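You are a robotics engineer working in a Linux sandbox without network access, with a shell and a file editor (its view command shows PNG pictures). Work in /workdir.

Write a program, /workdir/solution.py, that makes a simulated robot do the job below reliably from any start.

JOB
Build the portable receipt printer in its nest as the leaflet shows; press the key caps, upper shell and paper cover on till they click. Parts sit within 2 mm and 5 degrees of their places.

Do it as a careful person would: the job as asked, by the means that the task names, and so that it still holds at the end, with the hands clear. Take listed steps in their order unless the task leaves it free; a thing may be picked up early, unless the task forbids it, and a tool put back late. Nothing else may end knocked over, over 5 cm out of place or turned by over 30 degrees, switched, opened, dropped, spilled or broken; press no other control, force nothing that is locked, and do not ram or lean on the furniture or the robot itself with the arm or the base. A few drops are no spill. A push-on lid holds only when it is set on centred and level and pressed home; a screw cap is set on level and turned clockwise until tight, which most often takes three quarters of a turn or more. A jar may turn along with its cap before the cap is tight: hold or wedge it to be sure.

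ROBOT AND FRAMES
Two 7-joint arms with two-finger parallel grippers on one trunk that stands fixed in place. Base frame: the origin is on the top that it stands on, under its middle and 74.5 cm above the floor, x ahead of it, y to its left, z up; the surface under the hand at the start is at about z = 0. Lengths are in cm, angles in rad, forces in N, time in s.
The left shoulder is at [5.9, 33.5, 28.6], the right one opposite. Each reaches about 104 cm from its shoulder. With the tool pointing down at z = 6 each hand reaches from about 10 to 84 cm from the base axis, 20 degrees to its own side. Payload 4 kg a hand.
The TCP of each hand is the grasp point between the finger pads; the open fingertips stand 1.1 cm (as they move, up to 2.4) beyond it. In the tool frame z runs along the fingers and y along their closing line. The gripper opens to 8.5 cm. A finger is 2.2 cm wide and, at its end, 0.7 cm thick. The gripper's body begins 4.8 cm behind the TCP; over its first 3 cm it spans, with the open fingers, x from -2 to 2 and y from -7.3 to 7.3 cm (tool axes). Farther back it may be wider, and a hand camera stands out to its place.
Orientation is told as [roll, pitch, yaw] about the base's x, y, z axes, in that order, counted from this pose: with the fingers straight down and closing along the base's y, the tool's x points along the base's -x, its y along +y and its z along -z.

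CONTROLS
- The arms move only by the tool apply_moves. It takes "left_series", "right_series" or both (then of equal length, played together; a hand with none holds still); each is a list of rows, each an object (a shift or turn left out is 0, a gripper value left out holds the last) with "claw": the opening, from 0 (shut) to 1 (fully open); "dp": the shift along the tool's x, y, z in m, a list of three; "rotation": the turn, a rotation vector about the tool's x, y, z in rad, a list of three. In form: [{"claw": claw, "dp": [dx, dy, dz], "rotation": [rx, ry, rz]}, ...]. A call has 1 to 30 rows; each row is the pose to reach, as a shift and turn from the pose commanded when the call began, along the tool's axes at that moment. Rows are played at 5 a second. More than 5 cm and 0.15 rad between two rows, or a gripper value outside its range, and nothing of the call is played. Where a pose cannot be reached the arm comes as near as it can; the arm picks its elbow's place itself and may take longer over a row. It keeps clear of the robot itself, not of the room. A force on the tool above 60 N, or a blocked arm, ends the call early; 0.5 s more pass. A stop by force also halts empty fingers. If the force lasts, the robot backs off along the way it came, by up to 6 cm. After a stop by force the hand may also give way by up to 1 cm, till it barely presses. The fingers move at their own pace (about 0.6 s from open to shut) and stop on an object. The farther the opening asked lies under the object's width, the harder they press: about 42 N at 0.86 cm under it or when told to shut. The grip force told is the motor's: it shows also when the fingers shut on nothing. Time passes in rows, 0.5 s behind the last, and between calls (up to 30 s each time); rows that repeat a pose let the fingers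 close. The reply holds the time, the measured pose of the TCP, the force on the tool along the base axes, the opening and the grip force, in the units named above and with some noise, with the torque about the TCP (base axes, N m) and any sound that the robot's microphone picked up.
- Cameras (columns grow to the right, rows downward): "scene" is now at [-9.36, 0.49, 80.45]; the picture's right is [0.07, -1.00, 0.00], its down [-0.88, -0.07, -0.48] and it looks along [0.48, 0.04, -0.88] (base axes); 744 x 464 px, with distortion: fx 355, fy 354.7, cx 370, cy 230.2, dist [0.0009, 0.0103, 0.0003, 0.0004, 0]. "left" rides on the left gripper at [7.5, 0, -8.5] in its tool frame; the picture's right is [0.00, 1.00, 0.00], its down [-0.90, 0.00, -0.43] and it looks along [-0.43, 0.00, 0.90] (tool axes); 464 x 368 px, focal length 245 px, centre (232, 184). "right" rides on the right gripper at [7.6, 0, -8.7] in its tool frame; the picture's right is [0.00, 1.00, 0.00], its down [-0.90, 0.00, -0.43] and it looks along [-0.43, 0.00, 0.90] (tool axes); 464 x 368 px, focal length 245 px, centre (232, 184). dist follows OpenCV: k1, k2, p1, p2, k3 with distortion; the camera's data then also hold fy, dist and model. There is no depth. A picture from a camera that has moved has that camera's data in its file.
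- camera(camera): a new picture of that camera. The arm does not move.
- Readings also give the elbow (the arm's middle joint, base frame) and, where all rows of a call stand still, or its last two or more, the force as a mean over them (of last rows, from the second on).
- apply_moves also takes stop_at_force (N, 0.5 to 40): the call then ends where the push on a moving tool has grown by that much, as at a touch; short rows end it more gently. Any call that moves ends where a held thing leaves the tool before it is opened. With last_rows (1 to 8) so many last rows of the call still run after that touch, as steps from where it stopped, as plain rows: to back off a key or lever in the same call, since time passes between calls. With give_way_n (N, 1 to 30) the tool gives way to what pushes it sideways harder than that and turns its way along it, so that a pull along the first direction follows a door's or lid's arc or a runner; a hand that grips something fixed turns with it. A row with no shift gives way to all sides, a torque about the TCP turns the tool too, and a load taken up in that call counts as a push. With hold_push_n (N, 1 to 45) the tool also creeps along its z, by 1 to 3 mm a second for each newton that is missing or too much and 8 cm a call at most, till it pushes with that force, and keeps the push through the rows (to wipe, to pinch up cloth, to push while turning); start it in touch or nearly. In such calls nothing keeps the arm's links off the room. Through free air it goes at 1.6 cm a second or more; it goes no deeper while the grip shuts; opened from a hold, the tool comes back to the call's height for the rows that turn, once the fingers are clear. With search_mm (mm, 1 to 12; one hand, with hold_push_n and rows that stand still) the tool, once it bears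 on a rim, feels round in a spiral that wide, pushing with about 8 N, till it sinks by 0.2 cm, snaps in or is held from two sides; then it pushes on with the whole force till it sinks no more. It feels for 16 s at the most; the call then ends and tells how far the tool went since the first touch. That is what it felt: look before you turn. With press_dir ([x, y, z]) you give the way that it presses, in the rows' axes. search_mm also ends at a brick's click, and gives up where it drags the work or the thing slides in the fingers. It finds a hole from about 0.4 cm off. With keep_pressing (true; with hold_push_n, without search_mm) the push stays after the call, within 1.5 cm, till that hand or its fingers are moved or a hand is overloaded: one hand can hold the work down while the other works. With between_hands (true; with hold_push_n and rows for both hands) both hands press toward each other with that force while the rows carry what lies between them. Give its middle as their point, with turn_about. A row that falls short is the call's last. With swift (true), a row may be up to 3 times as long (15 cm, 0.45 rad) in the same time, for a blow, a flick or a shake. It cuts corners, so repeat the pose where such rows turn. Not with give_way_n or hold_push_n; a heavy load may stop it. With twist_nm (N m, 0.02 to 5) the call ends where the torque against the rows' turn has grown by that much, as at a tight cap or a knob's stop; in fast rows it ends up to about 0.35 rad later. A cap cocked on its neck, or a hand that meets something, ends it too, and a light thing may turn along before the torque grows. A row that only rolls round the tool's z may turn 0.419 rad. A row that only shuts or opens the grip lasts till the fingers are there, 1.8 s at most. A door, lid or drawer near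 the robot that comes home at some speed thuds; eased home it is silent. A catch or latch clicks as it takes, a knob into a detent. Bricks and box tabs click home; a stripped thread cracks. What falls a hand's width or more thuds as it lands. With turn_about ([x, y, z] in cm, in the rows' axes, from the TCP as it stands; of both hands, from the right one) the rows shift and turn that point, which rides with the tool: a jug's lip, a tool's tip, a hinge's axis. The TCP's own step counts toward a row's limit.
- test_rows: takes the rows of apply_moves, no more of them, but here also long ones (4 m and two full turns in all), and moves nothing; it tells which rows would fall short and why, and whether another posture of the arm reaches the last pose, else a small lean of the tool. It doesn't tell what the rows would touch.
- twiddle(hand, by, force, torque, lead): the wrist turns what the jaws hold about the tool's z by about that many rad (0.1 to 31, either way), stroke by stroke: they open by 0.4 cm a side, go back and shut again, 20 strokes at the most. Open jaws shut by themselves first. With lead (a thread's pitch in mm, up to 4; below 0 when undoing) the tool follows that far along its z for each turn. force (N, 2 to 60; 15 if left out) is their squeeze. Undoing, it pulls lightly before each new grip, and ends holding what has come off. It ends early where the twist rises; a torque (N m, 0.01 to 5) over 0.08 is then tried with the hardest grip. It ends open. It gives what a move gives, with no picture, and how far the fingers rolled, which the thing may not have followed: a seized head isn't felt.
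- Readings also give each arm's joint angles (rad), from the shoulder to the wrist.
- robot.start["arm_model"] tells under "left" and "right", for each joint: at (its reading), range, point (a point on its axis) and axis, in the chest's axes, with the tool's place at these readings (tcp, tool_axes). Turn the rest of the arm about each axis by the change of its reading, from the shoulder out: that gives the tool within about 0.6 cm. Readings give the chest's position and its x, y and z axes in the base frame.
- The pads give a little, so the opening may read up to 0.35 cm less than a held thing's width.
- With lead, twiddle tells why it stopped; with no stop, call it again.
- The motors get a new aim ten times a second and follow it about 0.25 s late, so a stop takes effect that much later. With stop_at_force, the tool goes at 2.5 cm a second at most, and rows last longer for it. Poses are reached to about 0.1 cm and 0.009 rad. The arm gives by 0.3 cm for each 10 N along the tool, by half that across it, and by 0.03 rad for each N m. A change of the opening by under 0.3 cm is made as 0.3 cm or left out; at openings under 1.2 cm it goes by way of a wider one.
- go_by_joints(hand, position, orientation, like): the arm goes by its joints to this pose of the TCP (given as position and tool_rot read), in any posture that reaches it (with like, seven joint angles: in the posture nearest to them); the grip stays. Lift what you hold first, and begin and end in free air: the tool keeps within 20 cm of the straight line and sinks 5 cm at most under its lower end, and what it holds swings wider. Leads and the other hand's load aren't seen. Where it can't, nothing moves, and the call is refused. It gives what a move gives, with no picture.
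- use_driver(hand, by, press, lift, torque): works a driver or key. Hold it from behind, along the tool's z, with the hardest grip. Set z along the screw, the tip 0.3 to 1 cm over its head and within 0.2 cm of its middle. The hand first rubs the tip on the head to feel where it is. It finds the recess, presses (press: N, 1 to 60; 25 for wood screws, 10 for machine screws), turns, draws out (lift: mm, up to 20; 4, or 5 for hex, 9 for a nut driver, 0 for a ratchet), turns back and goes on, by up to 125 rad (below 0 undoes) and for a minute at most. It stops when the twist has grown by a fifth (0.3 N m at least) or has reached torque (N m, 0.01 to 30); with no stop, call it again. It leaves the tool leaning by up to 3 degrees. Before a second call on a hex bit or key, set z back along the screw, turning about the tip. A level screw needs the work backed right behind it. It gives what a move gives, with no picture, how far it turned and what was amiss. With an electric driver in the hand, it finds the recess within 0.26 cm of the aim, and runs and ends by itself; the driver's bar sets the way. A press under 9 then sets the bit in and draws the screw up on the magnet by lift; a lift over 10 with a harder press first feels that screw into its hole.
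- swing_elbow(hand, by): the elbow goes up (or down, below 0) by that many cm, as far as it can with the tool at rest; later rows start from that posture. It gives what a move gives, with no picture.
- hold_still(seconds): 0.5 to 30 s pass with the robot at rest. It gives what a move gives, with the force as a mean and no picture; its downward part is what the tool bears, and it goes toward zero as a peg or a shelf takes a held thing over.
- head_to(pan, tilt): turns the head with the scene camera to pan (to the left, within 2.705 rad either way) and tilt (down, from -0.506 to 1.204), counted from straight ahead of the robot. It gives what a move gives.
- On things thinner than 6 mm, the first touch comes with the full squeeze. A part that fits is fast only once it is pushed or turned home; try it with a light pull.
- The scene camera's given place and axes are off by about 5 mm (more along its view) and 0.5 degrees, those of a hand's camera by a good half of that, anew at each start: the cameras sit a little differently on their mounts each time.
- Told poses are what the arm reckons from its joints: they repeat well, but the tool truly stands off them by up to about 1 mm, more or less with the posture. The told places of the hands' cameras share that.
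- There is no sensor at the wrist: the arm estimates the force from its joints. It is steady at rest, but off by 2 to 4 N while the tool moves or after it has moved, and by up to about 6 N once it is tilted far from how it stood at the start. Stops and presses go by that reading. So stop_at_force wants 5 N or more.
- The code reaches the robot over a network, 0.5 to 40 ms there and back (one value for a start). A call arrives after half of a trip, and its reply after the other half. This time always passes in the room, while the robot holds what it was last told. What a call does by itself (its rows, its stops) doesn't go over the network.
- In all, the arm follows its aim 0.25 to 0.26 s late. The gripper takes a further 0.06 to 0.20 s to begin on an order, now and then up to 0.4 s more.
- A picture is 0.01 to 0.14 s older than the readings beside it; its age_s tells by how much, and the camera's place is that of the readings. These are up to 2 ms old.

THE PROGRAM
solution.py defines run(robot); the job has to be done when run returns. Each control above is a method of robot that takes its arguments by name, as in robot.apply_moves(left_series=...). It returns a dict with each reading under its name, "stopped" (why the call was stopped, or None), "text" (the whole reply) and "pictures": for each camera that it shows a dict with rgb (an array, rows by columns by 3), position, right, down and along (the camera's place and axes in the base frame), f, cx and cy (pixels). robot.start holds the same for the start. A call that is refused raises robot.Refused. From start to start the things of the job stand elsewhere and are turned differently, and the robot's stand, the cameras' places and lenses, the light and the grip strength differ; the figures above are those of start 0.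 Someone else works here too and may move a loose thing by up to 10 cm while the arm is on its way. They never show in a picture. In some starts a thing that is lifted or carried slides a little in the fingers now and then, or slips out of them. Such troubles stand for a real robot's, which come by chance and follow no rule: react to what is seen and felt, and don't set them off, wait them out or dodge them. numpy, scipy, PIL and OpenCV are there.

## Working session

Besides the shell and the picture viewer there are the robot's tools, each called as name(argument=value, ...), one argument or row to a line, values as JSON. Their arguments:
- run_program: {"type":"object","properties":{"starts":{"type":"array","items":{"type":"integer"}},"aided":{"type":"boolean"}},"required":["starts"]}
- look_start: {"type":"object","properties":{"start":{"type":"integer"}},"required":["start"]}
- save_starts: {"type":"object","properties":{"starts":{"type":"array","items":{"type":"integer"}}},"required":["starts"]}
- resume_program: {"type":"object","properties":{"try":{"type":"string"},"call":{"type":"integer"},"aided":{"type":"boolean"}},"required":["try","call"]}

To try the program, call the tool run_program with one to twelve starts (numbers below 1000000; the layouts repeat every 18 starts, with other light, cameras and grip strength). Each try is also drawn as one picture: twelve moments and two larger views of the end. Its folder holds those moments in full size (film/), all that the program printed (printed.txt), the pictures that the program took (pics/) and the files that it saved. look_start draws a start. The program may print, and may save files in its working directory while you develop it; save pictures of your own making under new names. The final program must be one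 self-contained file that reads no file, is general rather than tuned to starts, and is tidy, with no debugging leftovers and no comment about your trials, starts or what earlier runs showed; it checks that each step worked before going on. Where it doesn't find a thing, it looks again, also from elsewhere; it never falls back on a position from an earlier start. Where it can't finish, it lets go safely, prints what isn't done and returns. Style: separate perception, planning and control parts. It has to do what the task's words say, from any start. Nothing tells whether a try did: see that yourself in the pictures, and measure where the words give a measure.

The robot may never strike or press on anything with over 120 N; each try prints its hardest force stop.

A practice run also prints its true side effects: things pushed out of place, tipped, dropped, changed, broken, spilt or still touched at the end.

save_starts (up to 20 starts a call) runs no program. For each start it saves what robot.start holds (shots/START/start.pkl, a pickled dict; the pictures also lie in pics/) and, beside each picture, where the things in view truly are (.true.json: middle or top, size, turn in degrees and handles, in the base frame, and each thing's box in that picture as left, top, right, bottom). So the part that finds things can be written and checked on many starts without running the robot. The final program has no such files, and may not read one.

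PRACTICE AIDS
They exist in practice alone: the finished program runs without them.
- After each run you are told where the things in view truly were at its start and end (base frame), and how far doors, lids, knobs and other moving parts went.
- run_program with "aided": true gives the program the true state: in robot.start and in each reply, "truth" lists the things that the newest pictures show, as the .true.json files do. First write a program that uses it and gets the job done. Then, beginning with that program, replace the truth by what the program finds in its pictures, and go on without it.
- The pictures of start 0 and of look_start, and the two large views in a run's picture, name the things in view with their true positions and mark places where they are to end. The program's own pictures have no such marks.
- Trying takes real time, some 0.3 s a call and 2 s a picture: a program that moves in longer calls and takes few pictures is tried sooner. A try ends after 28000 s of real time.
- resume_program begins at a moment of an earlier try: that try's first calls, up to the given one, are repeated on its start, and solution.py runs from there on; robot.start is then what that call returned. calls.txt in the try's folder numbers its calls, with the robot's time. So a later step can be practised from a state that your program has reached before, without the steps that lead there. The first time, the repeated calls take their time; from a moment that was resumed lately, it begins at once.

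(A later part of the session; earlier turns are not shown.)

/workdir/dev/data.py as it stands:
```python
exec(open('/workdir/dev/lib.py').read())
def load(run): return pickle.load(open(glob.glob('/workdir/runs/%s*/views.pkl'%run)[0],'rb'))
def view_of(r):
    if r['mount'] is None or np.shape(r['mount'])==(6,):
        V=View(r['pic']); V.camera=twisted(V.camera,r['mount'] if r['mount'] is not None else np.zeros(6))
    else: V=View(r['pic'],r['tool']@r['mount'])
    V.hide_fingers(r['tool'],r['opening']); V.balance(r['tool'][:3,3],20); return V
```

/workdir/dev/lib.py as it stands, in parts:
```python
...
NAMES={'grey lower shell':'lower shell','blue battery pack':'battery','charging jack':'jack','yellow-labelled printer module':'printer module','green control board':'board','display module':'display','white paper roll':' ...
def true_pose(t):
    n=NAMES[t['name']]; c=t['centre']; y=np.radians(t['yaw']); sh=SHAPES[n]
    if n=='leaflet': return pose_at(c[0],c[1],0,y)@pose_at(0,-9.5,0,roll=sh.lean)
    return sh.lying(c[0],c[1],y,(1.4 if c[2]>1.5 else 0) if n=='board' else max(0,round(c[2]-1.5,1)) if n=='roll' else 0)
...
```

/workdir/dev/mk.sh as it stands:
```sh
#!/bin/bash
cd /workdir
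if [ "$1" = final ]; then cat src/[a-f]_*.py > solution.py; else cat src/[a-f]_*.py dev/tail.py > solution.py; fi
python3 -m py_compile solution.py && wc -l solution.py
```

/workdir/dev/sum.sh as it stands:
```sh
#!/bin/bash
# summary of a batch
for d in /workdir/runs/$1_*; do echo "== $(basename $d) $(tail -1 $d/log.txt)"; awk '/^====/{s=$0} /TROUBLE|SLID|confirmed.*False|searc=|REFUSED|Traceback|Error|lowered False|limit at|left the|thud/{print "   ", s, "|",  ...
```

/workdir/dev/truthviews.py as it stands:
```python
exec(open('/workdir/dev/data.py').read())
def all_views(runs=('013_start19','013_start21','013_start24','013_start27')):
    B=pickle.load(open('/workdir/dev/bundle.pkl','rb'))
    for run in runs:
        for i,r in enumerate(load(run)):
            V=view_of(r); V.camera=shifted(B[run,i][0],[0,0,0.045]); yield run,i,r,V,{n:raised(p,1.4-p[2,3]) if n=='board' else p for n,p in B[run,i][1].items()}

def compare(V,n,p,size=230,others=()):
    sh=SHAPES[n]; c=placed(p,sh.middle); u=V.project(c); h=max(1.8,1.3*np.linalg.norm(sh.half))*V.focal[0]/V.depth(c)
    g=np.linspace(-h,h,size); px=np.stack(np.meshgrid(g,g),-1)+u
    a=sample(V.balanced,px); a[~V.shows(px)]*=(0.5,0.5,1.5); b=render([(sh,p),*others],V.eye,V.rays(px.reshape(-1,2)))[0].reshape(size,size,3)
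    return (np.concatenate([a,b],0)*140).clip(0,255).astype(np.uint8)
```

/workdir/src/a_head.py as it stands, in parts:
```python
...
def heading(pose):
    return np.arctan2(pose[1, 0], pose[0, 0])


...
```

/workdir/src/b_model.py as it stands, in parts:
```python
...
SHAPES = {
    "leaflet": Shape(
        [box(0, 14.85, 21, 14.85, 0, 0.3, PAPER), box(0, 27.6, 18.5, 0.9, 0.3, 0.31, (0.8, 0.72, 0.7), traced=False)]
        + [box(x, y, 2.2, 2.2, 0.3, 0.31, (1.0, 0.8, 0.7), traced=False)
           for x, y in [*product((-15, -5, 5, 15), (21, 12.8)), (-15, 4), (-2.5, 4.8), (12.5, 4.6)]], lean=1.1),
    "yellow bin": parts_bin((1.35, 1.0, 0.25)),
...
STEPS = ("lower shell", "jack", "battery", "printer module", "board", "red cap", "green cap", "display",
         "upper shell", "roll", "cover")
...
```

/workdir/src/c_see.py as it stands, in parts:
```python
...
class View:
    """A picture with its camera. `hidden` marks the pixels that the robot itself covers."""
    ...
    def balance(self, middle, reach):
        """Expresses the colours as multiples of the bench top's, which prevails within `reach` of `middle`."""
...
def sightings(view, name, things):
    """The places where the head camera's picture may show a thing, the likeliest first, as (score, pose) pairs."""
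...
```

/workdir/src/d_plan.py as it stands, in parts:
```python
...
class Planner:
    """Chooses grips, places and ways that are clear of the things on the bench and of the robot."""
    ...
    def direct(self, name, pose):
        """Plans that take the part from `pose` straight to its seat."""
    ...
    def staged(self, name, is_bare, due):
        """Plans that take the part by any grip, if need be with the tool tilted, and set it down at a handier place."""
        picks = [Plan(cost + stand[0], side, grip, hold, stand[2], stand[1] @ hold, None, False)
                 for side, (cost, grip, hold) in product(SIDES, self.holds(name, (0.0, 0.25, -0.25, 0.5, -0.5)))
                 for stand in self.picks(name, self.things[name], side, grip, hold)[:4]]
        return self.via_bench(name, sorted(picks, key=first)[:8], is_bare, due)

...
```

```bash
cd /workdir; ls shots | tr '\n' ' '; ls shots/4; ls shots/4/pics; cat dev/test_far.py; cat dev/why.py
```

```text
0 1 10 11 12 13 14 15 16 17 2 3 36 37 38 39 4 40 41 42 43 44 45 46 47 48 49 5 50 51 52 53 59 6 61 7 8 9 pics
start.pkl
000_left.json
000_left.png
000_left.true.json
000_right.json
000_right.png
000_right.true.json
000_scene.json
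000_scene.png
000_scene.true.json
exec(open('/workdir/dev/lib.py').read())
def scene(k):
    s=pickle.load(open('shots/%d/start.pkl'%k,'rb')); T=json.load(open('shots/%d/pics/000_scene.true.json'%k)); T=T['things'] if isinstance(T,dict) else T
    th={NAMES[t['name']]:true_pose(t) for t in T}
    V=View(s['pictures']['scene'])
    for side in SIDES:
        limb=Limb(s,side); r,p,y=s[side+'_tool_rot']; tool=pose_at(*s[side+'_position'],y,p,r)@FINGERS_DOWN
        V.hide_spheres(np.concatenate([limb.spheres(tool,hand_spheres(8.5),np.array(s[side+'_elbow'])),limb.column]))
    V.hide_spheres(TRUNK[:-3]); V.balance(np.array([25.,0,0]),45)
    return V,th
if __name__=='__main__' and len(sys.argv)>1:
  out=[]
  for k in map(int,sys.argv[1:]):
    V,th=scene(k); things={}; t0=time.time()
    for n in SEARCH_ORDER:
        f=sightings(V,n,things); sh=SHAPES[n]
        if f and (n in STEPS+('nest','leaflet') or f[0][0]>0.25):
            things[n]=f[0][1]
            if n in TALL: V.hidden|=V.outlines([(sh,things[n])])
        out.append((k,n,th.get(n),f))
    print(k,'%.0fs'%(time.time()-t0),end='; ',flush=True)
  pickle.dump(out,open('/tmp/far%d.pkl'%(int(sys.argv[1])%2),'wb'))
exec(open('/workdir/dev/truthviews.py').read())
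want=[a.split(':') for a in sys.argv[1:]]
for run,i,r,V,th in all_views(sorted({'013_start'+w[0] for w in want})):
    for w in want:
        if run.endswith(w[0]) and i==int(w[1]):
            n=w[2]; sh=SHAPES[n]; p=th[n]; others=[(SHAPES[m],q) for m,q in th.items() if m not in (n,'board rest') and np.linalg.norm(q[:2,3]-p[:2,3])<14]
            d=lambda q:'%s %.0f'%((q[:3,3]-p[:3,3]).round(2),np.degrees(wrapped((heading(q)-heading(p))*sh.fold)/max(1,sh.fold)))
            print(w,'true score %.2f fit %.2f'%(Likeness(V,sh,p).colour_scores(p)[0],fit(V,sh,p,others).quality),(likely_places(V,sh,p[:3,3],11,others,3)-p[:3,3])[:,:2].round(1).tolist())
            for s,q in search(V,sh,p[:3,3],11,others)[:4]:
                f=fit(V,sh,q,others); print('    %.2f'%s,d(q),'->',d(f.pose),'q%.2f n%d s%.2f'%(f.quality,f.count,Likeness(V,sh,f.pose).colour_scores(f.pose)[0]))
```

```bash
cd /workdir; cat > dev/test_plan.py <<'EOF'
exec(open('/workdir/dev/data.py').read())
def layout(k):
    th={}
    for j in (k+36,k):
        for cam in ('left','right','scene'):
            try: T=json.load(open('/workdir/shots/%d/pics/000_%s.true.json'%(j,cam)))
            except FileNotFoundError: continue
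            th.update({NAMES[t['name']]:true_pose(t) for t in (T['things'] if isinstance(T,dict) else T)})
    S=pickle.load(open('/workdir/shots/%d/start.pkl'%k,'rb'))
    if 'nest' not in th:
        V=View(S['pictures']['scene']); V.balance(np.array([25.,0,0]),45); th['nest']=sightings(V,'nest',{})[0][1]
    th['nest'][2,3]=0
    return S,th
if __name__=='__main__':
  for k in map(int,sys.argv[1:]):
    S,th=layout(k); P=Planner(S,th); out=[]
    hull=cv2.convexHull(np.array([p[:2,3] for p in th.values()]+[(6,33),(6,-33)],np.float32))
    bare=lambda p,r: cv2.pointPolygonTest(hull,p[:2].tolist(),False)>0
    for n in STEPS:
        if n in th:
            d=sorted(P.direct(n,th[n]),key=first)
            if not d or d[0].cost>6:
                s=P.staged(n,bare,True)
                out.append('%s %s direct %s staged %s'%(n,th[n][:2,3].round(0),'%.1f %s'%(d[0].cost,d[0].side[0]) if d else '-','%.1f %s tilt %.2f'%(s[0].cost,s[0].side[0],np.arccos(-s[0].pick[2,2]+1e-9)) if s else 'NONE'))
        else: out.append(n+' unseen')
        st=SHAPES[n].seat; th[n]=th[st.host]@st.pose
    print(k,' | '.join(out),flush=True)
EOF
python3 dev/test_plan.py 0 1 2 3 4 5 6 7 8 > /tmp/o1 2>&1 & python3 dev/test_plan.py 9 10 11 12 13 14 15 16 17 > /tmp/o2 2>&1; wait; cat /tmp/o1 /tmp/o2
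```

```text
0 battery [11. 24.] direct 6.4 r staged 5.1 r tilt 0.25 | green cap [ 11. -27.] direct - staged 4.7 l tilt 0.25
1 
2 
/workdir/dev/test_plan.py:24: RuntimeWarning: invalid value encountered in arccos
  out.append('%s %s direct %s staged %s'%(n,th[n][:2,3].round(0),'%.1f %s'%(d[0].cost,d[0].side[0]) if d else '-','%.1f %s tilt %.2f'%(s[0].cost,s[0].side[0],np.arccos(-s[0].pick[2,2]+1e-9)) if s else 'NONE'))
3 red cap [17. -9.] direct - staged 4.0 r tilt nan | roll [ 18. -37.] direct - staged 5.5 r tilt 0.50
4 jack [15. 32.] direct - staged 6.4 r tilt 0.25
5 jack [11.  1.] direct - staged 5.8 l tilt 0.25 | printer module [ -7. -12.] direct - staged NONE | red cap [ 4. 60.] direct - staged 3.8 l tilt nan | green cap [-1. 31.] direct - staged 7.6 r tilt 0.25 | display [15. 35.] direct - staged 6.0 r tilt 0.25 | upper shell [35. 44.] direct - staged NONE | roll [ 9. 63.] direct - staged NONE | cover [25. 62.] direct - staged NONE
6 display [ 28. -14.] direct - staged 3.5 l tilt nan
7 display [10.  3.] direct - staged 5.5 l tilt 0.25
8 printer module [ 7. 22.] direct - staged 4.9 r tilt 0.25 | display [ 49. -24.] direct - staged 5.6 r tilt 0.25
9 battery [22. 44.] direct - staged 5.0 l tilt 0.25 | printer module [26. 36.] direct - staged 2.9 r tilt 0.25
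10 
11 
12 display [32.  9.] direct - staged 5.9 l tilt 0.50
13 
14 battery [33. 40.] direct - staged NONE | roll [35.  1.] direct - staged NONE
15 
/workdir/dev/test_plan.py:24: RuntimeWarning: invalid value encountered in arccos
  out.append('%s %s direct %s staged %s'%(n,th[n][:2,3].round(0),'%.1f %s'%(d[0].cost,d[0].side[0]) if d else '-','%.1f %s tilt %.2f'%(s[0].cost,s[0].side[0],np.arccos(-s[0].pick[2,2]+1e-9)) if s else 'NONE'))
16 display [ 16. -14.] direct - staged 5.5 l tilt nan
17 battery [24. 41.] direct - staged 4.8 r tilt 0.25 | printer module [13.  3.] direct - staged 3.5 l tilt nan
```

```bash
cd /workdir; python3 - <<'EOF'
import cv2,numpy as np
ims=[cv2.imread('shots/%d/pics/000_scene.png'%k) for k in (5,14,7,11)]
cv2.imwrite('/tmp/m0.png',np.concatenate([np.concatenate(ims[:2],1),np.concatenate(ims[2:],1)]))
EOF
python3 - <<'EOF'
import sys; sys.argv=sys.argv[:1]; __name__='x'
exec(open('/workdir/dev/test_plan.py').read())
for k in (5,14):
    S,th=layout(k); print(k,{n:(p[:2,3].round(1).tolist(),round(np.degrees(heading(p)))) for n,p in th.items()})
for k in range(18):
    S,th=layout(k); print(k,th['nest'][:2,3].round(0),round(np.degrees(heading(th['nest']))),end='; ')
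EOF
```

```text
5 {'lower shell': ([32.4, 14.3], -50), 'battery': ([15.0, -7.6], 10), 'jack': ([11.0, 1.4], -175), 'printer module': ([-7.2, -11.6], -177), 'board': ([-0.4, 19.4], 94), 'display': ([15.2, 35.4], 75), 'roll': ([9.3, 63.1], -134), 'green cap': ([-1.2, 30.8], 56), 'red cap': ([3.8, 60.2], -27), 'upper shell': ([34.7, 43.8], -124), 'cover': ([24.8, 62.2], -7), 'nest': ([13.5, 23.7], 90)}
14 {'lower shell': ([23.7, 15.5], -96), 'battery': ([33.1, 40.0], 87), 'jack': ([25.9, 24.0], 132), 'printer module': ([46.3, 28.0], 171), 'board': ([44.3, 10.4], -83), 'display': ([39.7, -21.6], -116), 'roll': ([34.8, 0.6], 16), 'green cap': ([24.8, -15.3], 152), 'red cap': ([46.7, 0.5], -43), 'upper shell': ([39.7, -9.6], -88), 'cover': ([18.7, -29.9], -118), 'leaflet': ([52.3, -1.9], -93), 'cradle': ([31.8, -26.0], -90), 'yellow bin': ([65.8, 53.0], -90), 'nest': ([31.1, 1.7], -90)}
0 [31.  2.] -90; 1 [32. 12.] -90; 2 [32.  1.] -90; 3 [26. -4.] -89; 4 [32.  1.] -90; 5 [13. 24.] 90; 6 [32.  1.] -90; 7 [23.  7.] -135; 8 [21.  1.] -90; 9 [31. 10.] -90; 10 [32.  1.] -91; 11 [32. 10.] -90; 12 [32.  1.] -90; 13 [33.  1.] -90; 14 [31.  2.] -90; 15 [31.  2.] -90; 16 [33. -8.] -90; 17 [32.  6.] -89; 
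```

View /tmp/m0.png

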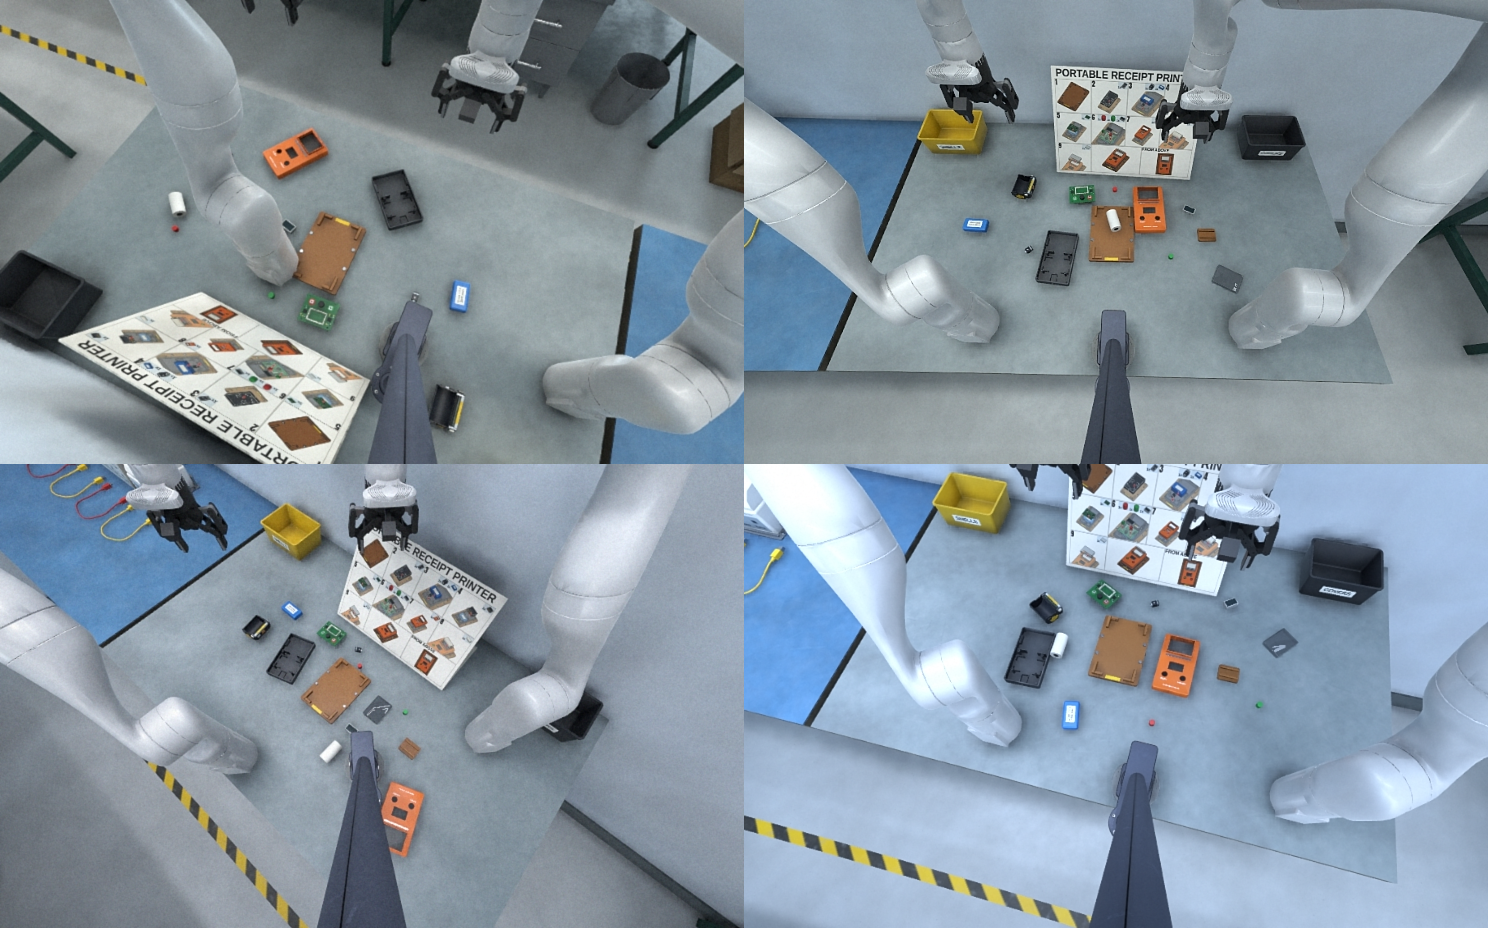

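```bash
cd /workdir; bash dev/mk.sh
```

```text
1892 solution.py
```

run_program(
  starts=[147,148,152,153,155,156,158,161],
  aided=true,
)

```text
start 147: the program ran to its end; ended at 510 s after 342 calls; force stops 0; side effects: none; picture: runs/018_start147/film.png
truly, at the start (base frame, cm): grey lower shell middle [22.8, 10.5, 1.4], turned 101.0 degrees; blue battery pack middle [16.3, 26.3, 1.0], turned 115.0 degrees; charging jack middle [21.6, 34.4, 0.6], turned -82.0 degrees; yellow-labelled printer module middle [41.8, 33.3, 1.6], turned 149.0 degrees; green control board middle [38.3, 10.5, 1.9], turned -93.0 degrees; display module middle [39.3, -8.3, 0.6], turned 163.0 degrees; white paper roll middle [17.8, -37.3, 1.5], turned 78.0 degrees; green key cap middle [0.0, -13.3, 0.6], turned 83.0 degrees; red key cap middle [17.3, -9.1, 0.6], turned 48.0 degrees; orange upper shell middle [26.6, -17.3, 1.3], turned -86.0 degrees; smoked paper cover middle [42.7, -32.8, 0.6], turned 63.0 degrees; leaflet middle [57.4, 2.8, 13.3], turned -91.0 degrees; roll cradle middle [26.8, -31.0, 0.6], turned -90.0 degrees; black parts bin middle [60.8, -54.0, 3.8], turned -90.0 degrees
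truly, at the end (base frame, cm): grey lower shell middle [26.8, -4.0, 2.2], turned -90.0 degrees; yellow-labelled printer module middle [31.0, -4.0, 2.7], turned 90.0 degrees; green control board middle [24.7, -4.0, 3.6], turned -90.0 degrees; display module middle [25.8, -4.0, 3.9], turned 90.0 degrees; white paper roll middle [32.5, 20.0, 1.5], turned 90.0 degrees; green key cap middle [23.2, -1.8, 4.2], turned 105.0 degrees; red key cap middle [23.2, -6.2, 4.2], turned 12.0 degrees; orange upper shell middle [26.8, -4.0, 3.9], turned -90.0 degrees; smoked paper cover middle [42.7, -32.8, 0.6], turned 63.0 degrees; roll cradle middle [26.8, -31.0, 0.6], turned -90.0 degrees; yellow parts bin middle [60.8, 48.0, 3.8], turned -90.0 degrees; black parts bin middle [60.8, -54.0, 3.8], turned -90.0 degrees
Stopped: the roll has moved. Not mounted: roll, cover.

start 148: the program ran to its end; ended at 548 s after 333 calls; force stops 0; side effects: none; picture: runs/018_start148/film.png
truly, at the start (base frame, cm): grey lower shell middle [26.4, 20.1, 1.4], turned 81.0 degrees; blue battery pack middle [36.2, 39.9, 1.0], turned -57.0 degrees; charging jack middle [15.3, 31.6, 0.6], turned -72.0 degrees; yellow-labelled printer module middle [43.0, 24.5, 1.6], turned 153.0 degrees; green control board middle [40.9, 12.7, 1.9], turned -86.0 degrees; display module middle [44.4, -2.9, 0.6], turned 90.0 degrees; white paper roll middle [13.8, -22.0, 1.5], turned 32.0 degrees; green key cap middle [18.7, -4.7, 0.6], turned -89.0 degrees; red key cap middle [22.6, -25.1, 0.6], turned -24.0 degrees; orange upper shell middle [37.9, -12.1, 1.3], turned -98.0 degrees; smoked paper cover middle [47.2, -34.8, 0.6], turned -122.0 degrees; leaflet middle [62.7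, 3.4, 13.3], turned -92.0 degrees; board rest middle [40.9, 12.7, 0.7], turned -86.0 degrees; roll cradle middle [31.8, -26.0, 0.6], turned -90.0 degrees
truly, at the end (base frame, cm): grey lower shell middle [31.8, 1.1, 2.2], turned -90.0 degrees; yellow-labelled printer module middle [35.9, 1.1, 2.7], turned 90.0 degrees; green control board middle [29.7, 1.1, 3.6], turned -90.0 degrees; display module middle [30.8, 1.1, 3.9], turned 90.0 degrees; white paper roll middle [36.6, 1.1, 2.9], turned 90.0 degrees; green key cap middle [28.2, 3.3, 4.2], turned -66.0 degrees; red key cap middle [28.2, -1.1, 4.2], turned 88.0 degrees; orange upper shell middle [31.8, 1.1, 3.9], turned -90.0 degrees; smoked paper cover middle [36.4, 1.1, 5.2], turned -90.0 degrees; board rest middle [40.9, 12.7, 0.7], turned -86.0 degrees; roll cradle middle [31.8, -26.0, 0.6], turned -90.0 degrees; black parts bin middle [65.8, -49.0, 3.8], turned -90.0 degrees; yellow parts bin middle [65.8, 53.0, 3.8], turned -90.0 degrees; leaflet middle [62.7, 3.4, 13.3], turned -92.0 degrees

start 152: the program ran to its end; ended at 704 s after 453 calls; force stops 0; side effects: none; picture: runs/018_start152/film.png
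truly, at the start (base frame, cm): grey lower shell middle [22.4, 21.9, 1.4], turned 75.0 degrees; blue battery pack middle [36.0, 29.0, 1.0], turned 83.0 degrees; charging jack middle [30.7, 34.6, 0.6], turned 158.0 degrees; yellow-labelled printer module middle [6.8, 21.5, 1.6], turned -77.0 degrees; green control board middle [35.7, 9.5, 1.9], turned -106.0 degrees; display module middle [48.6, -23.6, 0.6], turned 12.0 degrees; white paper roll middle [30.4, -33.1, 1.5], turned 44.0 degrees; green key cap middle [2.9, -21.8, 0.6], turned -63.0 degrees; red key cap middle [29.1, -6.0, 0.6], turned -177.0 degrees; orange upper shell middle [21.6, -15.2, 1.3], turned 82.0 degrees; smoked paper cover middle [0.9, -14.2, 0.6], turned -112.0 degrees; leaflet middle [51.7, 1.2, 13.3], turned -88.0 degrees; black parts bin middle [55.8, -49.0, 3.8], turned -90.0 degrees; yellow parts bin middle [55.8, 53.0, 3.8], turned -90.0 degrees; roll cradle middle [21.8, -26.0, 0.6], turned -90.0 degrees
truly, at the end (base frame, cm): grey lower shell middle [21.8, 1.0, 2.2], turned 90.0 degrees; yellow-labelled printer module middle [17.5, 1.0, 2.7], turned -90.0 degrees; green control board middle [23.9, 1.0, 3.6], turned 91.0 degrees; display module middle [22.8, 1.0, 3.9], turned 90.0 degrees; white paper roll middle [16.8, 1.0, 2.9], turned 90.0 degrees; green key cap middle [25.4, -1.2, 4.2], turned -38.0 degrees; red key cap middle [25.4, 3.2, 4.2], turned -174.0 degrees; orange upper shell middle [21.8, 1.0, 3.9], turned 90.0 degrees; smoked paper cover middle [17.2, 1.0, 5.2], turned -90.0 degrees; yellow parts bin middle [55.8, 53.0, 3.8], turned -90.0 degrees; board rest middle [35.7, 9.5, 0.7], turned -106.0 degrees; leaflet middle [51.7, 1.2, 13.3], turned -88.0 degrees

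start 153: the program ran to its end; ended at 191 s after 126 calls; force stops 0; side effects: none; picture: runs/018_start153/film.png
truly, at the start (base frame, cm): grey lower shell middle [28.1, 24.6, 1.4], turned -84.0 degrees; blue battery pack middle [21.8, 44.0, 1.0], turned 172.0 degrees; charging jack middle [16.3, 19.4, 0.6], turned -54.0 degrees; yellow-labelled printer module middle [26.2, 36.1, 1.6], turned 172.0 degrees; green control board middle [45.2, 29.8, 1.9], turned -105.0 degrees; display module middle [26.3, -19.0, 0.6], turned -125.0 degrees; white paper roll middle [15.2, 5.4, 1.5], turned 121.0 degrees; green key cap middle [23.6, -9.0, 0.6], turned 145.0 degrees; red key cap middle [24.9, 2.2, 0.6], turned 64.0 degrees; orange upper shell middle [38.8, -4.1, 1.3], turned 112.0 degrees; smoked paper cover middle [45.9, -20.4, 0.6], turned -128.0 degrees; board rest middle [45.2, 29.8, 0.7], turned -105.0 degrees; leaflet middle [61.2, 12.1, 13.3], turned -89.0 degrees; roll cradle middle [31.8, -16.0, 0.6], turned -90.0 degrees; yellow parts bin middle [65.8, 63.0, 3.8], turned -90.0 degrees
truly, at the end (base frame, cm): grey lower shell middle [28.1, 24.6, 1.4], turned -84.0 degrees; blue battery pack middle [21.8, 44.0, 1.0], turned 172.0 degrees; charging jack middle [16.3, 19.4, 0.6], turned -54.0 degrees; yellow-labelled printer module middle [26.2, 36.1, 1.6], turned 172.0 degrees; green control board middle [45.2, 29.8, 1.9], turned -105.0 degrees; display module middle [26.3, -19.0, 0.6], turned -125.0 degrees; white paper roll middle [15.2, 5.4, 1.5], turned 121.0 degrees; green key cap middle [23.6, -9.0, 0.6], turned 145.0 degrees; orange upper shell middle [38.8, -4.1, 1.3], turned 112.0 degrees; smoked paper cover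 middle [45.9, -20.4, 0.6], turned -128.0 degrees; roll cradle middle [31.8, -16.0, 0.6], turned -90.0 degrees; black parts bin middle [65.8, -39.0, 3.8], turned -90.0 degrees
Stopped: the lower shell has moved. Not mounted: lower shell, jack, battery, printer module, board, red cap, green cap, display, upper shell, roll, cover.

start 155: the program ran to its end; ended at 408 s after 253 calls; force stops 0; side effects: none; picture: runs/018_start155/film.png
truly, at the start (base frame, cm): grey lower shell middle [24.1, 32.0, 1.4], turned -88.0 degrees; blue battery pack middle [12.0, 18.0, 1.0], turned 13.0 degrees; charging jack middle [47.2, 5.7, 0.6], turned 121.0 degrees; yellow-labelled printer module middle [38.1, 32.5, 1.6], turned -123.0 degrees; green control board middle [46.4, 19.2, 1.9], turned -119.0 degrees; display module middle [52.0, -13.7, 0.6], turned -53.0 degrees; white paper roll middle [28.6, 26.0, 1.5], turned 1.0 degrees; green key cap middle [25.4, -24.0, 0.6], turned 91.0 degrees; red key cap middle [14.9, -0.6, 0.6], turned -10.0 degrees; orange upper shell middle [30.7, -3.2, 1.3], turned -92.0 degrees; smoked paper cover middle [43.3, -27.3, 0.6], turned -41.0 degrees; leaflet middle [63.4, 11.1, 13.3], turned -90.0 degrees; roll cradle middle [31.8, -16.0, 0.6], turned -90.0 degrees; board rest middle [46.4, 19.2, 0.7], turned -119.0 degrees; yellow parts bin middle [65.8, 63.0, 3.8], turned -90.0 degrees; black parts bin middle [65.8, -39.0, 3.8], turned -90.0 degrees
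truly, at the end (base frame, cm): grey lower shell middle [31.8, 11.0, 2.2], turned -90.0 degrees; yellow-labelled printer module middle [36.0, 11.0, 2.7], turned 90.0 degrees; green control board middle [29.8, 11.0, 3.6], turned -90.0 degrees; display module middle [30.9, 11.0, 3.9], turned -90.0 degrees; white paper roll middle [36.7, 11.0, 2.9], turned -90.0 degrees; green key cap middle [28.3, 13.2, 4.2], turned 158.0 degrees; red key cap middle [28.3, 8.8, 4.2], turned 102.0 degrees; orange upper shell middle [31.8, 11.0, 3.9], turned -90.0 degrees; smoked paper cover middle [36.5, 11.0, 5.2], turned 90.0 degrees; roll cradle middle [31.8, -16.0, 0.6], turned -90.0 degrees; black parts bin middle [65.8, -39.0, 3.8], turned -90.0 degrees; board rest middle [46.4, 19.2, 0.7], turned -119.0 degrees; yellow parts bin middle [65.8, 63.0, 3.8], turned -90.0 degrees; leaflet middle [63.4, 11.1, 13.3], turned -90.0 degrees

start 156: the program ran to its end; ended at 137 s after 78 calls; force stops 0; side effects: none; picture: runs/018_start156/film.png
truly, at the start (base frame, cm): grey lower shell middle [29.0, 33.4, 1.4], turned 0.0 degrees; blue battery pack middle [13.4, 8.6, 1.0], turned 111.0 degrees; charging jack middle [53.5, 33.0, 0.6], turned 65.0 degrees; yellow-labelled printer module middle [41.7, 25.6, 1.6], turned -18.0 degrees; green control board middle [41.6, 10.1, 1.9], turned -58.0 degrees; display module middle [32.4, 8.7, 0.6], turned 3.0 degrees; white paper roll middle [48.7, 6.2, 1.5], turned 128.0 degrees; green key cap middle [14.9, 1.8, 0.6], turned 132.0 degrees; red key cap middle [43.1, -10.2, 0.6], turned -2.0 degrees; orange upper shell middle [30.1, -14.6, 1.3], turned -90.0 degrees; smoked paper cover middle [43.8, -28.1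, 0.6], turned -1.0 degrees; leaflet middle [62.9, -0.6, 13.3], turned -88.0 degrees; roll cradle middle [31.8, -26.0, 0.6], turned -90.0 degrees; yellow parts bin middle [65.8, 53.0, 3.8], turned -90.0 degrees
truly, at the end (base frame, cm): grey lower shell middle [31.8, 1.0, 2.2], turned -90.0 degrees; blue battery pack middle [13.4, 8.6, 1.0], turned 111.0 degrees; charging jack middle [53.5, 33.0, 0.6], turned 65.0 degrees; yellow-labelled printer module middle [41.7, 25.6, 1.6], turned -18.0 degrees; green control board middle [41.6, 10.1, 1.9], turned -58.0 degrees; display module middle [32.4, 8.7, 0.6], turned 3.0 degrees; white paper roll middle [31.9, 19.1, 1.5], turned 135.0 degrees; green key cap middle [14.9, 1.8, 0.6], turned 132.0 degrees; red key cap middle [43.1, -10.2, 0.6], turned -2.0 degrees; orange upper shell middle [30.1, -14.6, 1.3], turned -90.0 degrees; smoked paper cover middle [43.8, -28.1, 0.6], turned -1.0 degrees; roll cradle middle [31.8, -26.0, 0.6], turned -90.0 degrees; black parts bin middle [65.8, -49.0, 3.8], turned -90.0 degrees; board rest middle [41.6, 10.1, 0.7], turned -58.0 degrees; leaflet middle [62.9, -0.6, 13.3], turned -88.0 degrees; yellow parts bin middle [65.8, 53.0, 3.8], turned -90.0 degrees
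Stopped: no hand can get at the jack. Not mounted: jack, battery, printer module, board, red cap, green cap, display, upper shell, roll, cover.

start 158: the program ran to its end; ended at 814 s after 400 calls; force stops 0; side effects: none; picture: runs/018_start158/film.png
truly, at the start (base frame, cm): grey lower shell middle [23.7, 15.5, 1.4], turned -96.0 degrees; blue battery pack middle [33.1, 40.0, 1.0], turned 87.0 degrees; charging jack middle [25.9, 24.0, 0.6], turned 132.0 degrees; yellow-labelled printer module middle [46.3, 28.0, 1.6], turned 171.0 degrees; green control board middle [44.3, 10.4, 1.9], turned -83.0 degrees; display module middle [39.7, -21.6, 0.6], turned -116.0 degrees; white paper roll middle [34.8, 0.6, 2.3], turned 16.0 degrees; green key cap middle [24.8, -15.3, 0.6], turned 152.0 degrees; red key cap middle [46.7, 0.5, 0.6], turned -43.0 degrees; orange upper shell middle [39.7, -9.6, 1.3], turned -88.0 degrees; smoked paper cover middle [18.7, -29.9, 0.6], turned -118.0 degrees; leaflet middle [61.8, -2.4, 13.3], turned -93.0 degrees; roll cradle middle [31.8, -26.0, 0.6], turned -90.0 degrees; yellow parts bin middle [65.8, 53.0, 3.8], turned -90.0 degrees
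truly, at the end (base frame, cm): grey lower shell middle [31.8, 1.0, 3.8], turned -90.0 degrees; blue battery pack middle [33.1, 40.0, 1.0], turned 87.0 degrees; charging jack middle [34.7, 13.1, 0.6], turned -180.0 degrees; yellow-labelled printer module middle [46.3, 28.0, 1.6], turned 171.0 degrees; green control board middle [44.3, 10.4, 1.9], turned -83.0 degrees; display module middle [39.7, -21.6, 0.6], turned -116.0 degrees; white paper roll middle [38.2, 2.6, 2.3], turned -90.0 degrees; green key cap middle [24.8, -15.3, 0.6], turned 152.0 degrees; red key cap middle [46.7, 0.5, 0.6], turned -43.0 degrees; orange upper shell middle [39.7, -9.6, 1.3], turned -88.0 degrees; smoked paper cover middle [18.7, -29.9, 0.6], turned -118.0 degrees; roll cradle middle [31.8, -26.0, 0.6], turned -90.0 degrees; black parts bin middle [65.8, -49.0, 3.8], turned -90.0 degrees; leaflet middle [61.8, -2.4, 13.3], turned -93.0 degrees
Stopped: the jack does not go into its place. Not mounted: jack, battery, printer module, board, red cap, green cap, display, upper shell, roll, cover.

start 161: the program ran to its end; ended at 428 s after 273 calls; force stops 0; side effects: none; picture: runs/018_start161/film.png
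truly, at the start (base frame, cm): grey lower shell middle [27.2, 24.6, 1.4], turned -87.0 degrees; blue battery pack middle [24.4, 40.6, 1.0], turned -83.0 degrees; charging jack middle [46.1, 10.9, 0.6], turned 137.0 degrees; yellow-labelled printer module middle [12.8, 2.7, 1.6], turned 179.0 degrees; green control board middle [43.9, 25.2, 1.9], turned -95.0 degrees; display module middle [41.0, -34.4, 0.6], turned 5.0 degrees; white paper roll middle [27.2, -30.4, 1.5], turned 102.0 degrees; green key cap middle [25.8, -21.4, 0.6], turned 60.0 degrees; red key cap middle [43.8, 4.8, 0.6], turned 116.0 degrees; orange upper shell middle [23.4, -6.8, 1.3], turned 93.0 degrees; smoked paper cover middle [43.9, -21.0, 0.6], turned 25.0 degrees; board rest middle [43.9, 25.2, 0.7], turned -95.0 degrees; leaflet middle [62.7, 6.0, 13.3], turned -90.0 degrees; roll cradle middle [31.8, -21.0, 0.6], turned -90.0 degrees; yellow parts bin middle [65.8, 58.0, 3.8], turned -90.0 degrees
truly, at the end (base frame, cm): grey lower shell middle [31.8, 6.0, 2.2], turned -90.0 degrees; yellow-labelled printer module middle [36.1, 6.0, 2.7], turned 90.0 degrees; green control board middle [29.8, 6.1, 3.6], turned -90.0 degrees; display module middle [30.9, 6.1, 3.9], turned 91.0 degrees; white paper roll middle [36.8, 6.1, 2.9], turned 90.0 degrees; green key cap middle [28.3, 8.3, 4.2], turned 106.0 degrees; red key cap middle [28.3, 3.9, 4.2], turned 50.0 degrees; orange upper shell middle [31.8, 6.0, 3.9], turned -90.0 degrees; smoked paper cover middle [36.5, 6.0, 5.2], turned 90.0 degrees; board rest middle [43.9, 25.2, 0.7], turned -95.0 degrees; yellow parts bin middle [65.8, 58.0, 3.8], turned -90.0 degrees
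```

```bash
cd /workdir; dev/sum.sh 018 10
```

```text
== 018_start147 END seated 9 clock 510.2 pics 81 cpu 120
    ==== red cap at call 149 |   [172] 286.8 l n8  [24.91, -3.73, 9.42] yaw -1.56 F [-0.1, 0.5, -0.5] o 0.28 j 1.5 0.6 0.6 -2.2 stopped in row 7 (left hand): the held thing left the tool 
    ==== red cap at call 149 |    TROUBLE in insert the red cap slipped out of the fingers
    ==== red cap at call 149 |       SLID [-0.13 -0.01  0.21]
    ==== red cap at call 149 |   [203] 355.3 l n2 hold_=16 searc=3 [23.09, -6.29, 6.37] yaw 1.57 F [-0.5, -0.3, 1.4] o 1.29 j 1.1 0.7 -0.2 0.2 stopped in row 2 (left hand): it sank and bears again, or 
    ==== roll at call 259 |    TROUBLE in take the roll has moved
    ==== roll at call 259 |    TROUBLE in take the roll has moved
    ==== roll at call 259 |    TROUBLE in take the roll has moved
    ==== roll at call 259 |    TROUBLE in take the roll has moved
    ==== roll at call 259 |    TROUBLE in take the roll has moved
    ==== roll at call 259 |    TROUBLE in take the roll has moved
== 018_start148 END seated 11 clock 548.5 pics 78 cpu 143
    ==== display at call 229 |   [243] 407.9 l n2 hold_=8 searc=3 [30.72, 1.23, 6.25] yaw 3.13 F [-2.9, -6.7, 8.1] o 3.39 j 1.1 0.6 0.3 -0.5  the left tool went since the first touch: [-0.2, 0.29, 0.02
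    ==== display at call 229 |       lowered False [-0.18 -0.26 -0.22] [-0.9  0.3  0.9]
    ==== display at call 229 |   [250] 431.5 l n2 hold_=8 searc=3 [30.96, 1.18, 6.23] yaw -3.12 F [-8.6, -1.5, 5.6] o 3.39 j 1.2 0.6 0.3 -0.6  the left tool went since the first touch: [0.19, 0.08, -0.
    ==== upper shell at call 252 |   [259] 443.6 l n2  [41.62, -12.78, 4.48] yaw 3.00 F [-0.3, -0.1, 0.7] o 5.57 j 1.1 0.9 0.3 -0.6 stopped in row 2 (left hand): the held thing left the tool 
    ==== upper shell at call 252 |    TROUBLE in take the fingers did not close on the upper shell as they should
    ==== roll at call 281 |   [295] 489.6 l n9  [30.07, -9.67, 10.85] yaw -0.42 F [-0.6, 0.2, 0.3] o 4.79 j 0.7 0.7 -0.6 2.1 stopped in row 5 (left hand): the held thing left the tool 
    ==== roll at call 281 |    TROUBLE in insert the roll slipped out of the fingers
    ==== cover at call 313 |   [329] 542.7 r n2 hold_=16 searc=3 [36.34, 1.08, 6.59] yaw -3.14 F [-0.3, -0.4, 3.4] o 7.0 j 0.9 0.7 0.1 -0.8 stopped in row 2 (right hand): it sank and bears again, or 
== 018_start152 END seated 11 clock 704.1 pics 68 cpu 256
    ==== green cap at call 180 |    TROUBLE in approach no hand can get at the green cap
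    ==== green cap at call 180 |    TROUBLE in approach no hand can get at the green cap
    ==== green cap at call 180 |    TROUBLE in approach no hand can get at the green cap
    ==== green cap at call 180 |    TROUBLE in approach no hand can get at the green cap
    ==== green cap at call 180 |    TROUBLE in approach no hand can get at the green cap
    ==== upper shell at call 375 |    TROUBLE in take the fingers did not close on the upper shell as they should
    ==== upper shell at call 375 |    TROUBLE in take the fingers did not close on the upper shell as they should
== 018_start153 END seated 0 clock 191.4 pics 38 cpu 90
    ==== lower shell at call 50 |    TROUBLE in take the lower shell has moved
    ==== lower shell at call 50 |    TROUBLE in take the lower shell has moved
    ==== lower shell at call 50 |    TROUBLE in take the lower shell has moved
    ==== lower shell at call 50 |    TROUBLE in take the lower shell has moved
    ==== lower shell at call 50 |    TROUBLE in take the lower shell has moved
    ==== lower shell at call 50 |    TROUBLE in take the lower shell has moved
    ==== lower shell at call 50 |    TROUBLE in take the lower shell has moved
    ==== lower shell at call 50 |    TROUBLE in take the lower shell has moved
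    ==== lower shell at call 50 |    TROUBLE in take the lower shell has moved
    ==== lower shell at call 50 |    TROUBLE in take the lower shell has moved
== 018_start155 END seated 11 clock 408.3 pics 59 cpu 82
    ==== jack at call 68 |   [82] 165.5 r n2 hold_=8 searc=3 [26.02, 11.09, 3.93] yaw -3.13 F [2.1, 1.3, 2.1] o 1.33 j 1.4 0.8 0.4 -0.8 stopped in row 2 (right hand): it sank and bears again, or is
    ==== cover at call 221 |   [233] 381.4 r n18  [39.98, 2.7, 9.45] yaw 2.64 F [2.1, 1.1, 0.4] o 6.12 j 1.1 0.7 0.5 -1.0 stopped in row 14 (right hand): the held thing left the tool 
    ==== cover at call 221 |    TROUBLE in insert the cover slipped out of the fingers
== 018_start156 END seated 1 clock 137.3 pics 17 cpu 57
    ==== jack at call 63 |    TROUBLE in approach no hand can get at the jack
    ==== jack at call 63 |    TROUBLE in approach no hand can get at the jack
    ==== jack at call 63 |    TROUBLE in approach no hand can get at the jack
    ==== jack at call 63 |    TROUBLE in approach no hand can get at the jack
    ==== jack at call 63 |    TROUBLE in approach no hand can get at the jack
    ==== jack at call 63 |    TROUBLE in approach no hand can get at the jack
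    ==== jack at call 63 |    TROUBLE in approach no hand can get at the jack
    ==== jack at call 63 |    TROUBLE in approach no hand can get at the jack
    ==== jack at call 63 |    TROUBLE in approach no hand can get at the jack
    ==== jack at call 63 |    TROUBLE in approach no hand can get at the jack
== 018_start158 END seated 1 clock 814.1 pics 65 cpu 117
    ==== lower shell at call 48 |   [64] 138.1 l n2 hold_=8 searc=3 [29.73, -2.69, 4.5] yaw 3.14 F [-2.6, 1.2, 8.8] o 0.31 j 1.1 0.7 0.2 -0.8  the left tool went since the first touch: [-0.02, 0.26, 0.01]
    ==== jack at call 69 |   [86] 196.4 r n2 hold_=8 searc=3 [26.11, 1.12, 4.75] yaw -3.14 F [-0.6, -0.5, 1.9] o 1.33 j 1.5 0.7 0.7 -0.4 stopped in row 2 (right hand): it sank and bears again, or i
    ==== jack at call 69 |       lowered False [-0.16 -0.07 -0.72] [-0.   0.2 -0. ]
    ==== jack at call 69 |   [93] 213.9 r n2 hold_=8 searc=3 [26.67, 1.0, 4.79] yaw -3.10 F [-1.5, 1.6, 1.6] o 1.33 j 1.5 0.7 0.6 -0.3 stopped in row 2 (right hand): it sank and bears again, or is 
    ==== jack at call 69 |       lowered False [ 0.4   0.05 -0.76] [ 0.8  0.7 -2. ]
    ==== jack at call 69 |    TROUBLE in insert the jack does not go into its place
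    ==== jack at call 69 |   [113] 246.8 r n2 hold_=8 searc=3 [26.44, 0.9, 4.8] yaw -3.11 F [-2.3, 2.2, 0.5] o 1.33 j 1.4 0.7 0.6 -0.3 stopped in row 2 (right hand): it sank and bears again, or is 
    ==== jack at call 69 |       lowered False [ 0.16  0.15 -0.77] [ 1.   0.4 -1.5]
    ==== jack at call 69 |   [120] 263.8 r n2 hold_=8 searc=3 [26.6, 0.95, 4.79] yaw -3.10 F [-1.9, 0.1, 0.3] o 1.33 j 1.4 0.7 0.6 -0.4 stopped in row 2 (right hand): it sank and bears again, or is
    ==== jack at call 69 |       lowered False [ 0.32  0.1  -0.76] [ 0.8  0.7 -1.9]
== 018_start161 END seated 11 clock 428.4 pics 63 cpu 91
    ==== upper shell at call 209 |    TROUBLE in take the upper shell has moved
```

```bash
cd /workdir; sed -n '1,/==== lower/p' runs/018_start152/log.txt | grep -v "picture\|^ *\[" | cut -c1-150 | head -40
```

```text
overview 27s
      nest [22.44  1.79]  1
      leaflet [43.44  2.36] vs truth [-1.7   1.18  0.1 ] -1.8 1
      yellow bin [57.43 54.27] vs truth [ 1.63  1.26 -0.05] 0.1 1
      black bin [ 57.6  -49.59] vs truth [ 1.8  -0.59 -0.04] 0.3 1
      upper shell [ 22.22 -14.7 ] vs truth [0.62 0.51 0.02] 0.4 1
      lower shell [23.05 22.99] vs truth [ 0.64  1.09 -0.25] 0.3 1
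      board [36.59 10.37] vs truth [0.89 0.87 0.03] 1.0 1
      battery [36.98 30.38] vs truth [ 0.98  1.38 -0.06] -0.5 1
      roll [ 31.11 -32.9 ] vs truth [ 0.71  0.2  -0.  ] -2.7 1
      printer module [ 7.05 22.63] vs truth [ 0.28  1.13 -0.04] -1.7 2
      cradle [ 22.31 -25.67] vs truth [ 0.51  0.33 -0.05] 0.0 1
      cover [  1.01 -13.72] vs truth [ 0.11  0.48 -0.02] -0.5 1
      red cap [29.82 -5.42] vs truth [ 0.72  0.58 -0.01] 0.0 1
      green cap [  3.17 -21.48] vs truth [ 0.27  0.32 -0.01] 0.0 1
      display [ 48.99 -22.46] vs truth [0.39 1.14 0.02] 85.5 4
      jack [31.54 36.03] vs truth [ 0.84  1.43 -0.03] 7.0 4
calibrate left
      best nest q0.88 n80 [21.57  1.05 -0.01] 
      best nest q0.87 n80 [21.57  1.05 -0.01] 
      best nest q0.89 n85 [21.76  0.8  -0.04] 
      best nest q0.90 n79 [22.01  0.92 -0.03] 
      calibrated on nest [-0.25  0.18  0.06] [0.09 0.24 0.18] q0.92 [21.79  0.99 -0.  ] -90.1
      best board q0.86 n130 [35.71  9.44  1.4 ] vs truth [ 0.01 -0.06  0.03] 0.2
      best board q0.86 n130 [35.71  9.44  1.4 ] vs truth [ 0.01 -0.06  0.03] 0.3
      best red cap q0.55 n16 [29.12 -6.08 -0.  ] vs truth [ 0.02 -0.08 -0.01] 0.0
      best red cap q0.55 n16 [29.12 -6.08 -0.  ] vs truth [ 0.02 -0.08 -0.01] 0.0
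calibrate right
park left 
      best nest q0.84 n81 [21.91  0.78  0.38] 
      best nest q0.82 n81 [21.91  0.78  0.38] 
      best nest q0.83 n85 [21.64  0.76  0.36] 
      best nest q0.85 n81 [21.63  1.12  0.41] 
      calibrated on nest [ 0.17 -0.33  0.28] [ 0.08 -0.26 -0.16] q0.85 [21.78  0.95  0.  ] 90.0
      fit red cap q0.81 n17 [ 0.01  0.02 -0.  ] [ 0. -0. -0.] vs truth [ 0.03 -0.06 -0.01] 0.0 | guess [ 0.02 -0.08 -0.01] 0.0
find lower shell
view_of [22.39 22.18  0.01]
park left 
      best lower shell q0.84 n156 [22.4  21.78  0.02] vs truth [ 0.   -0.12 -0.24] 0.2
      best lower shell q0.84 n158 [22.41 21.78  0.03] vs truth [ 0.   -0.12 -0.23] 0.2
```

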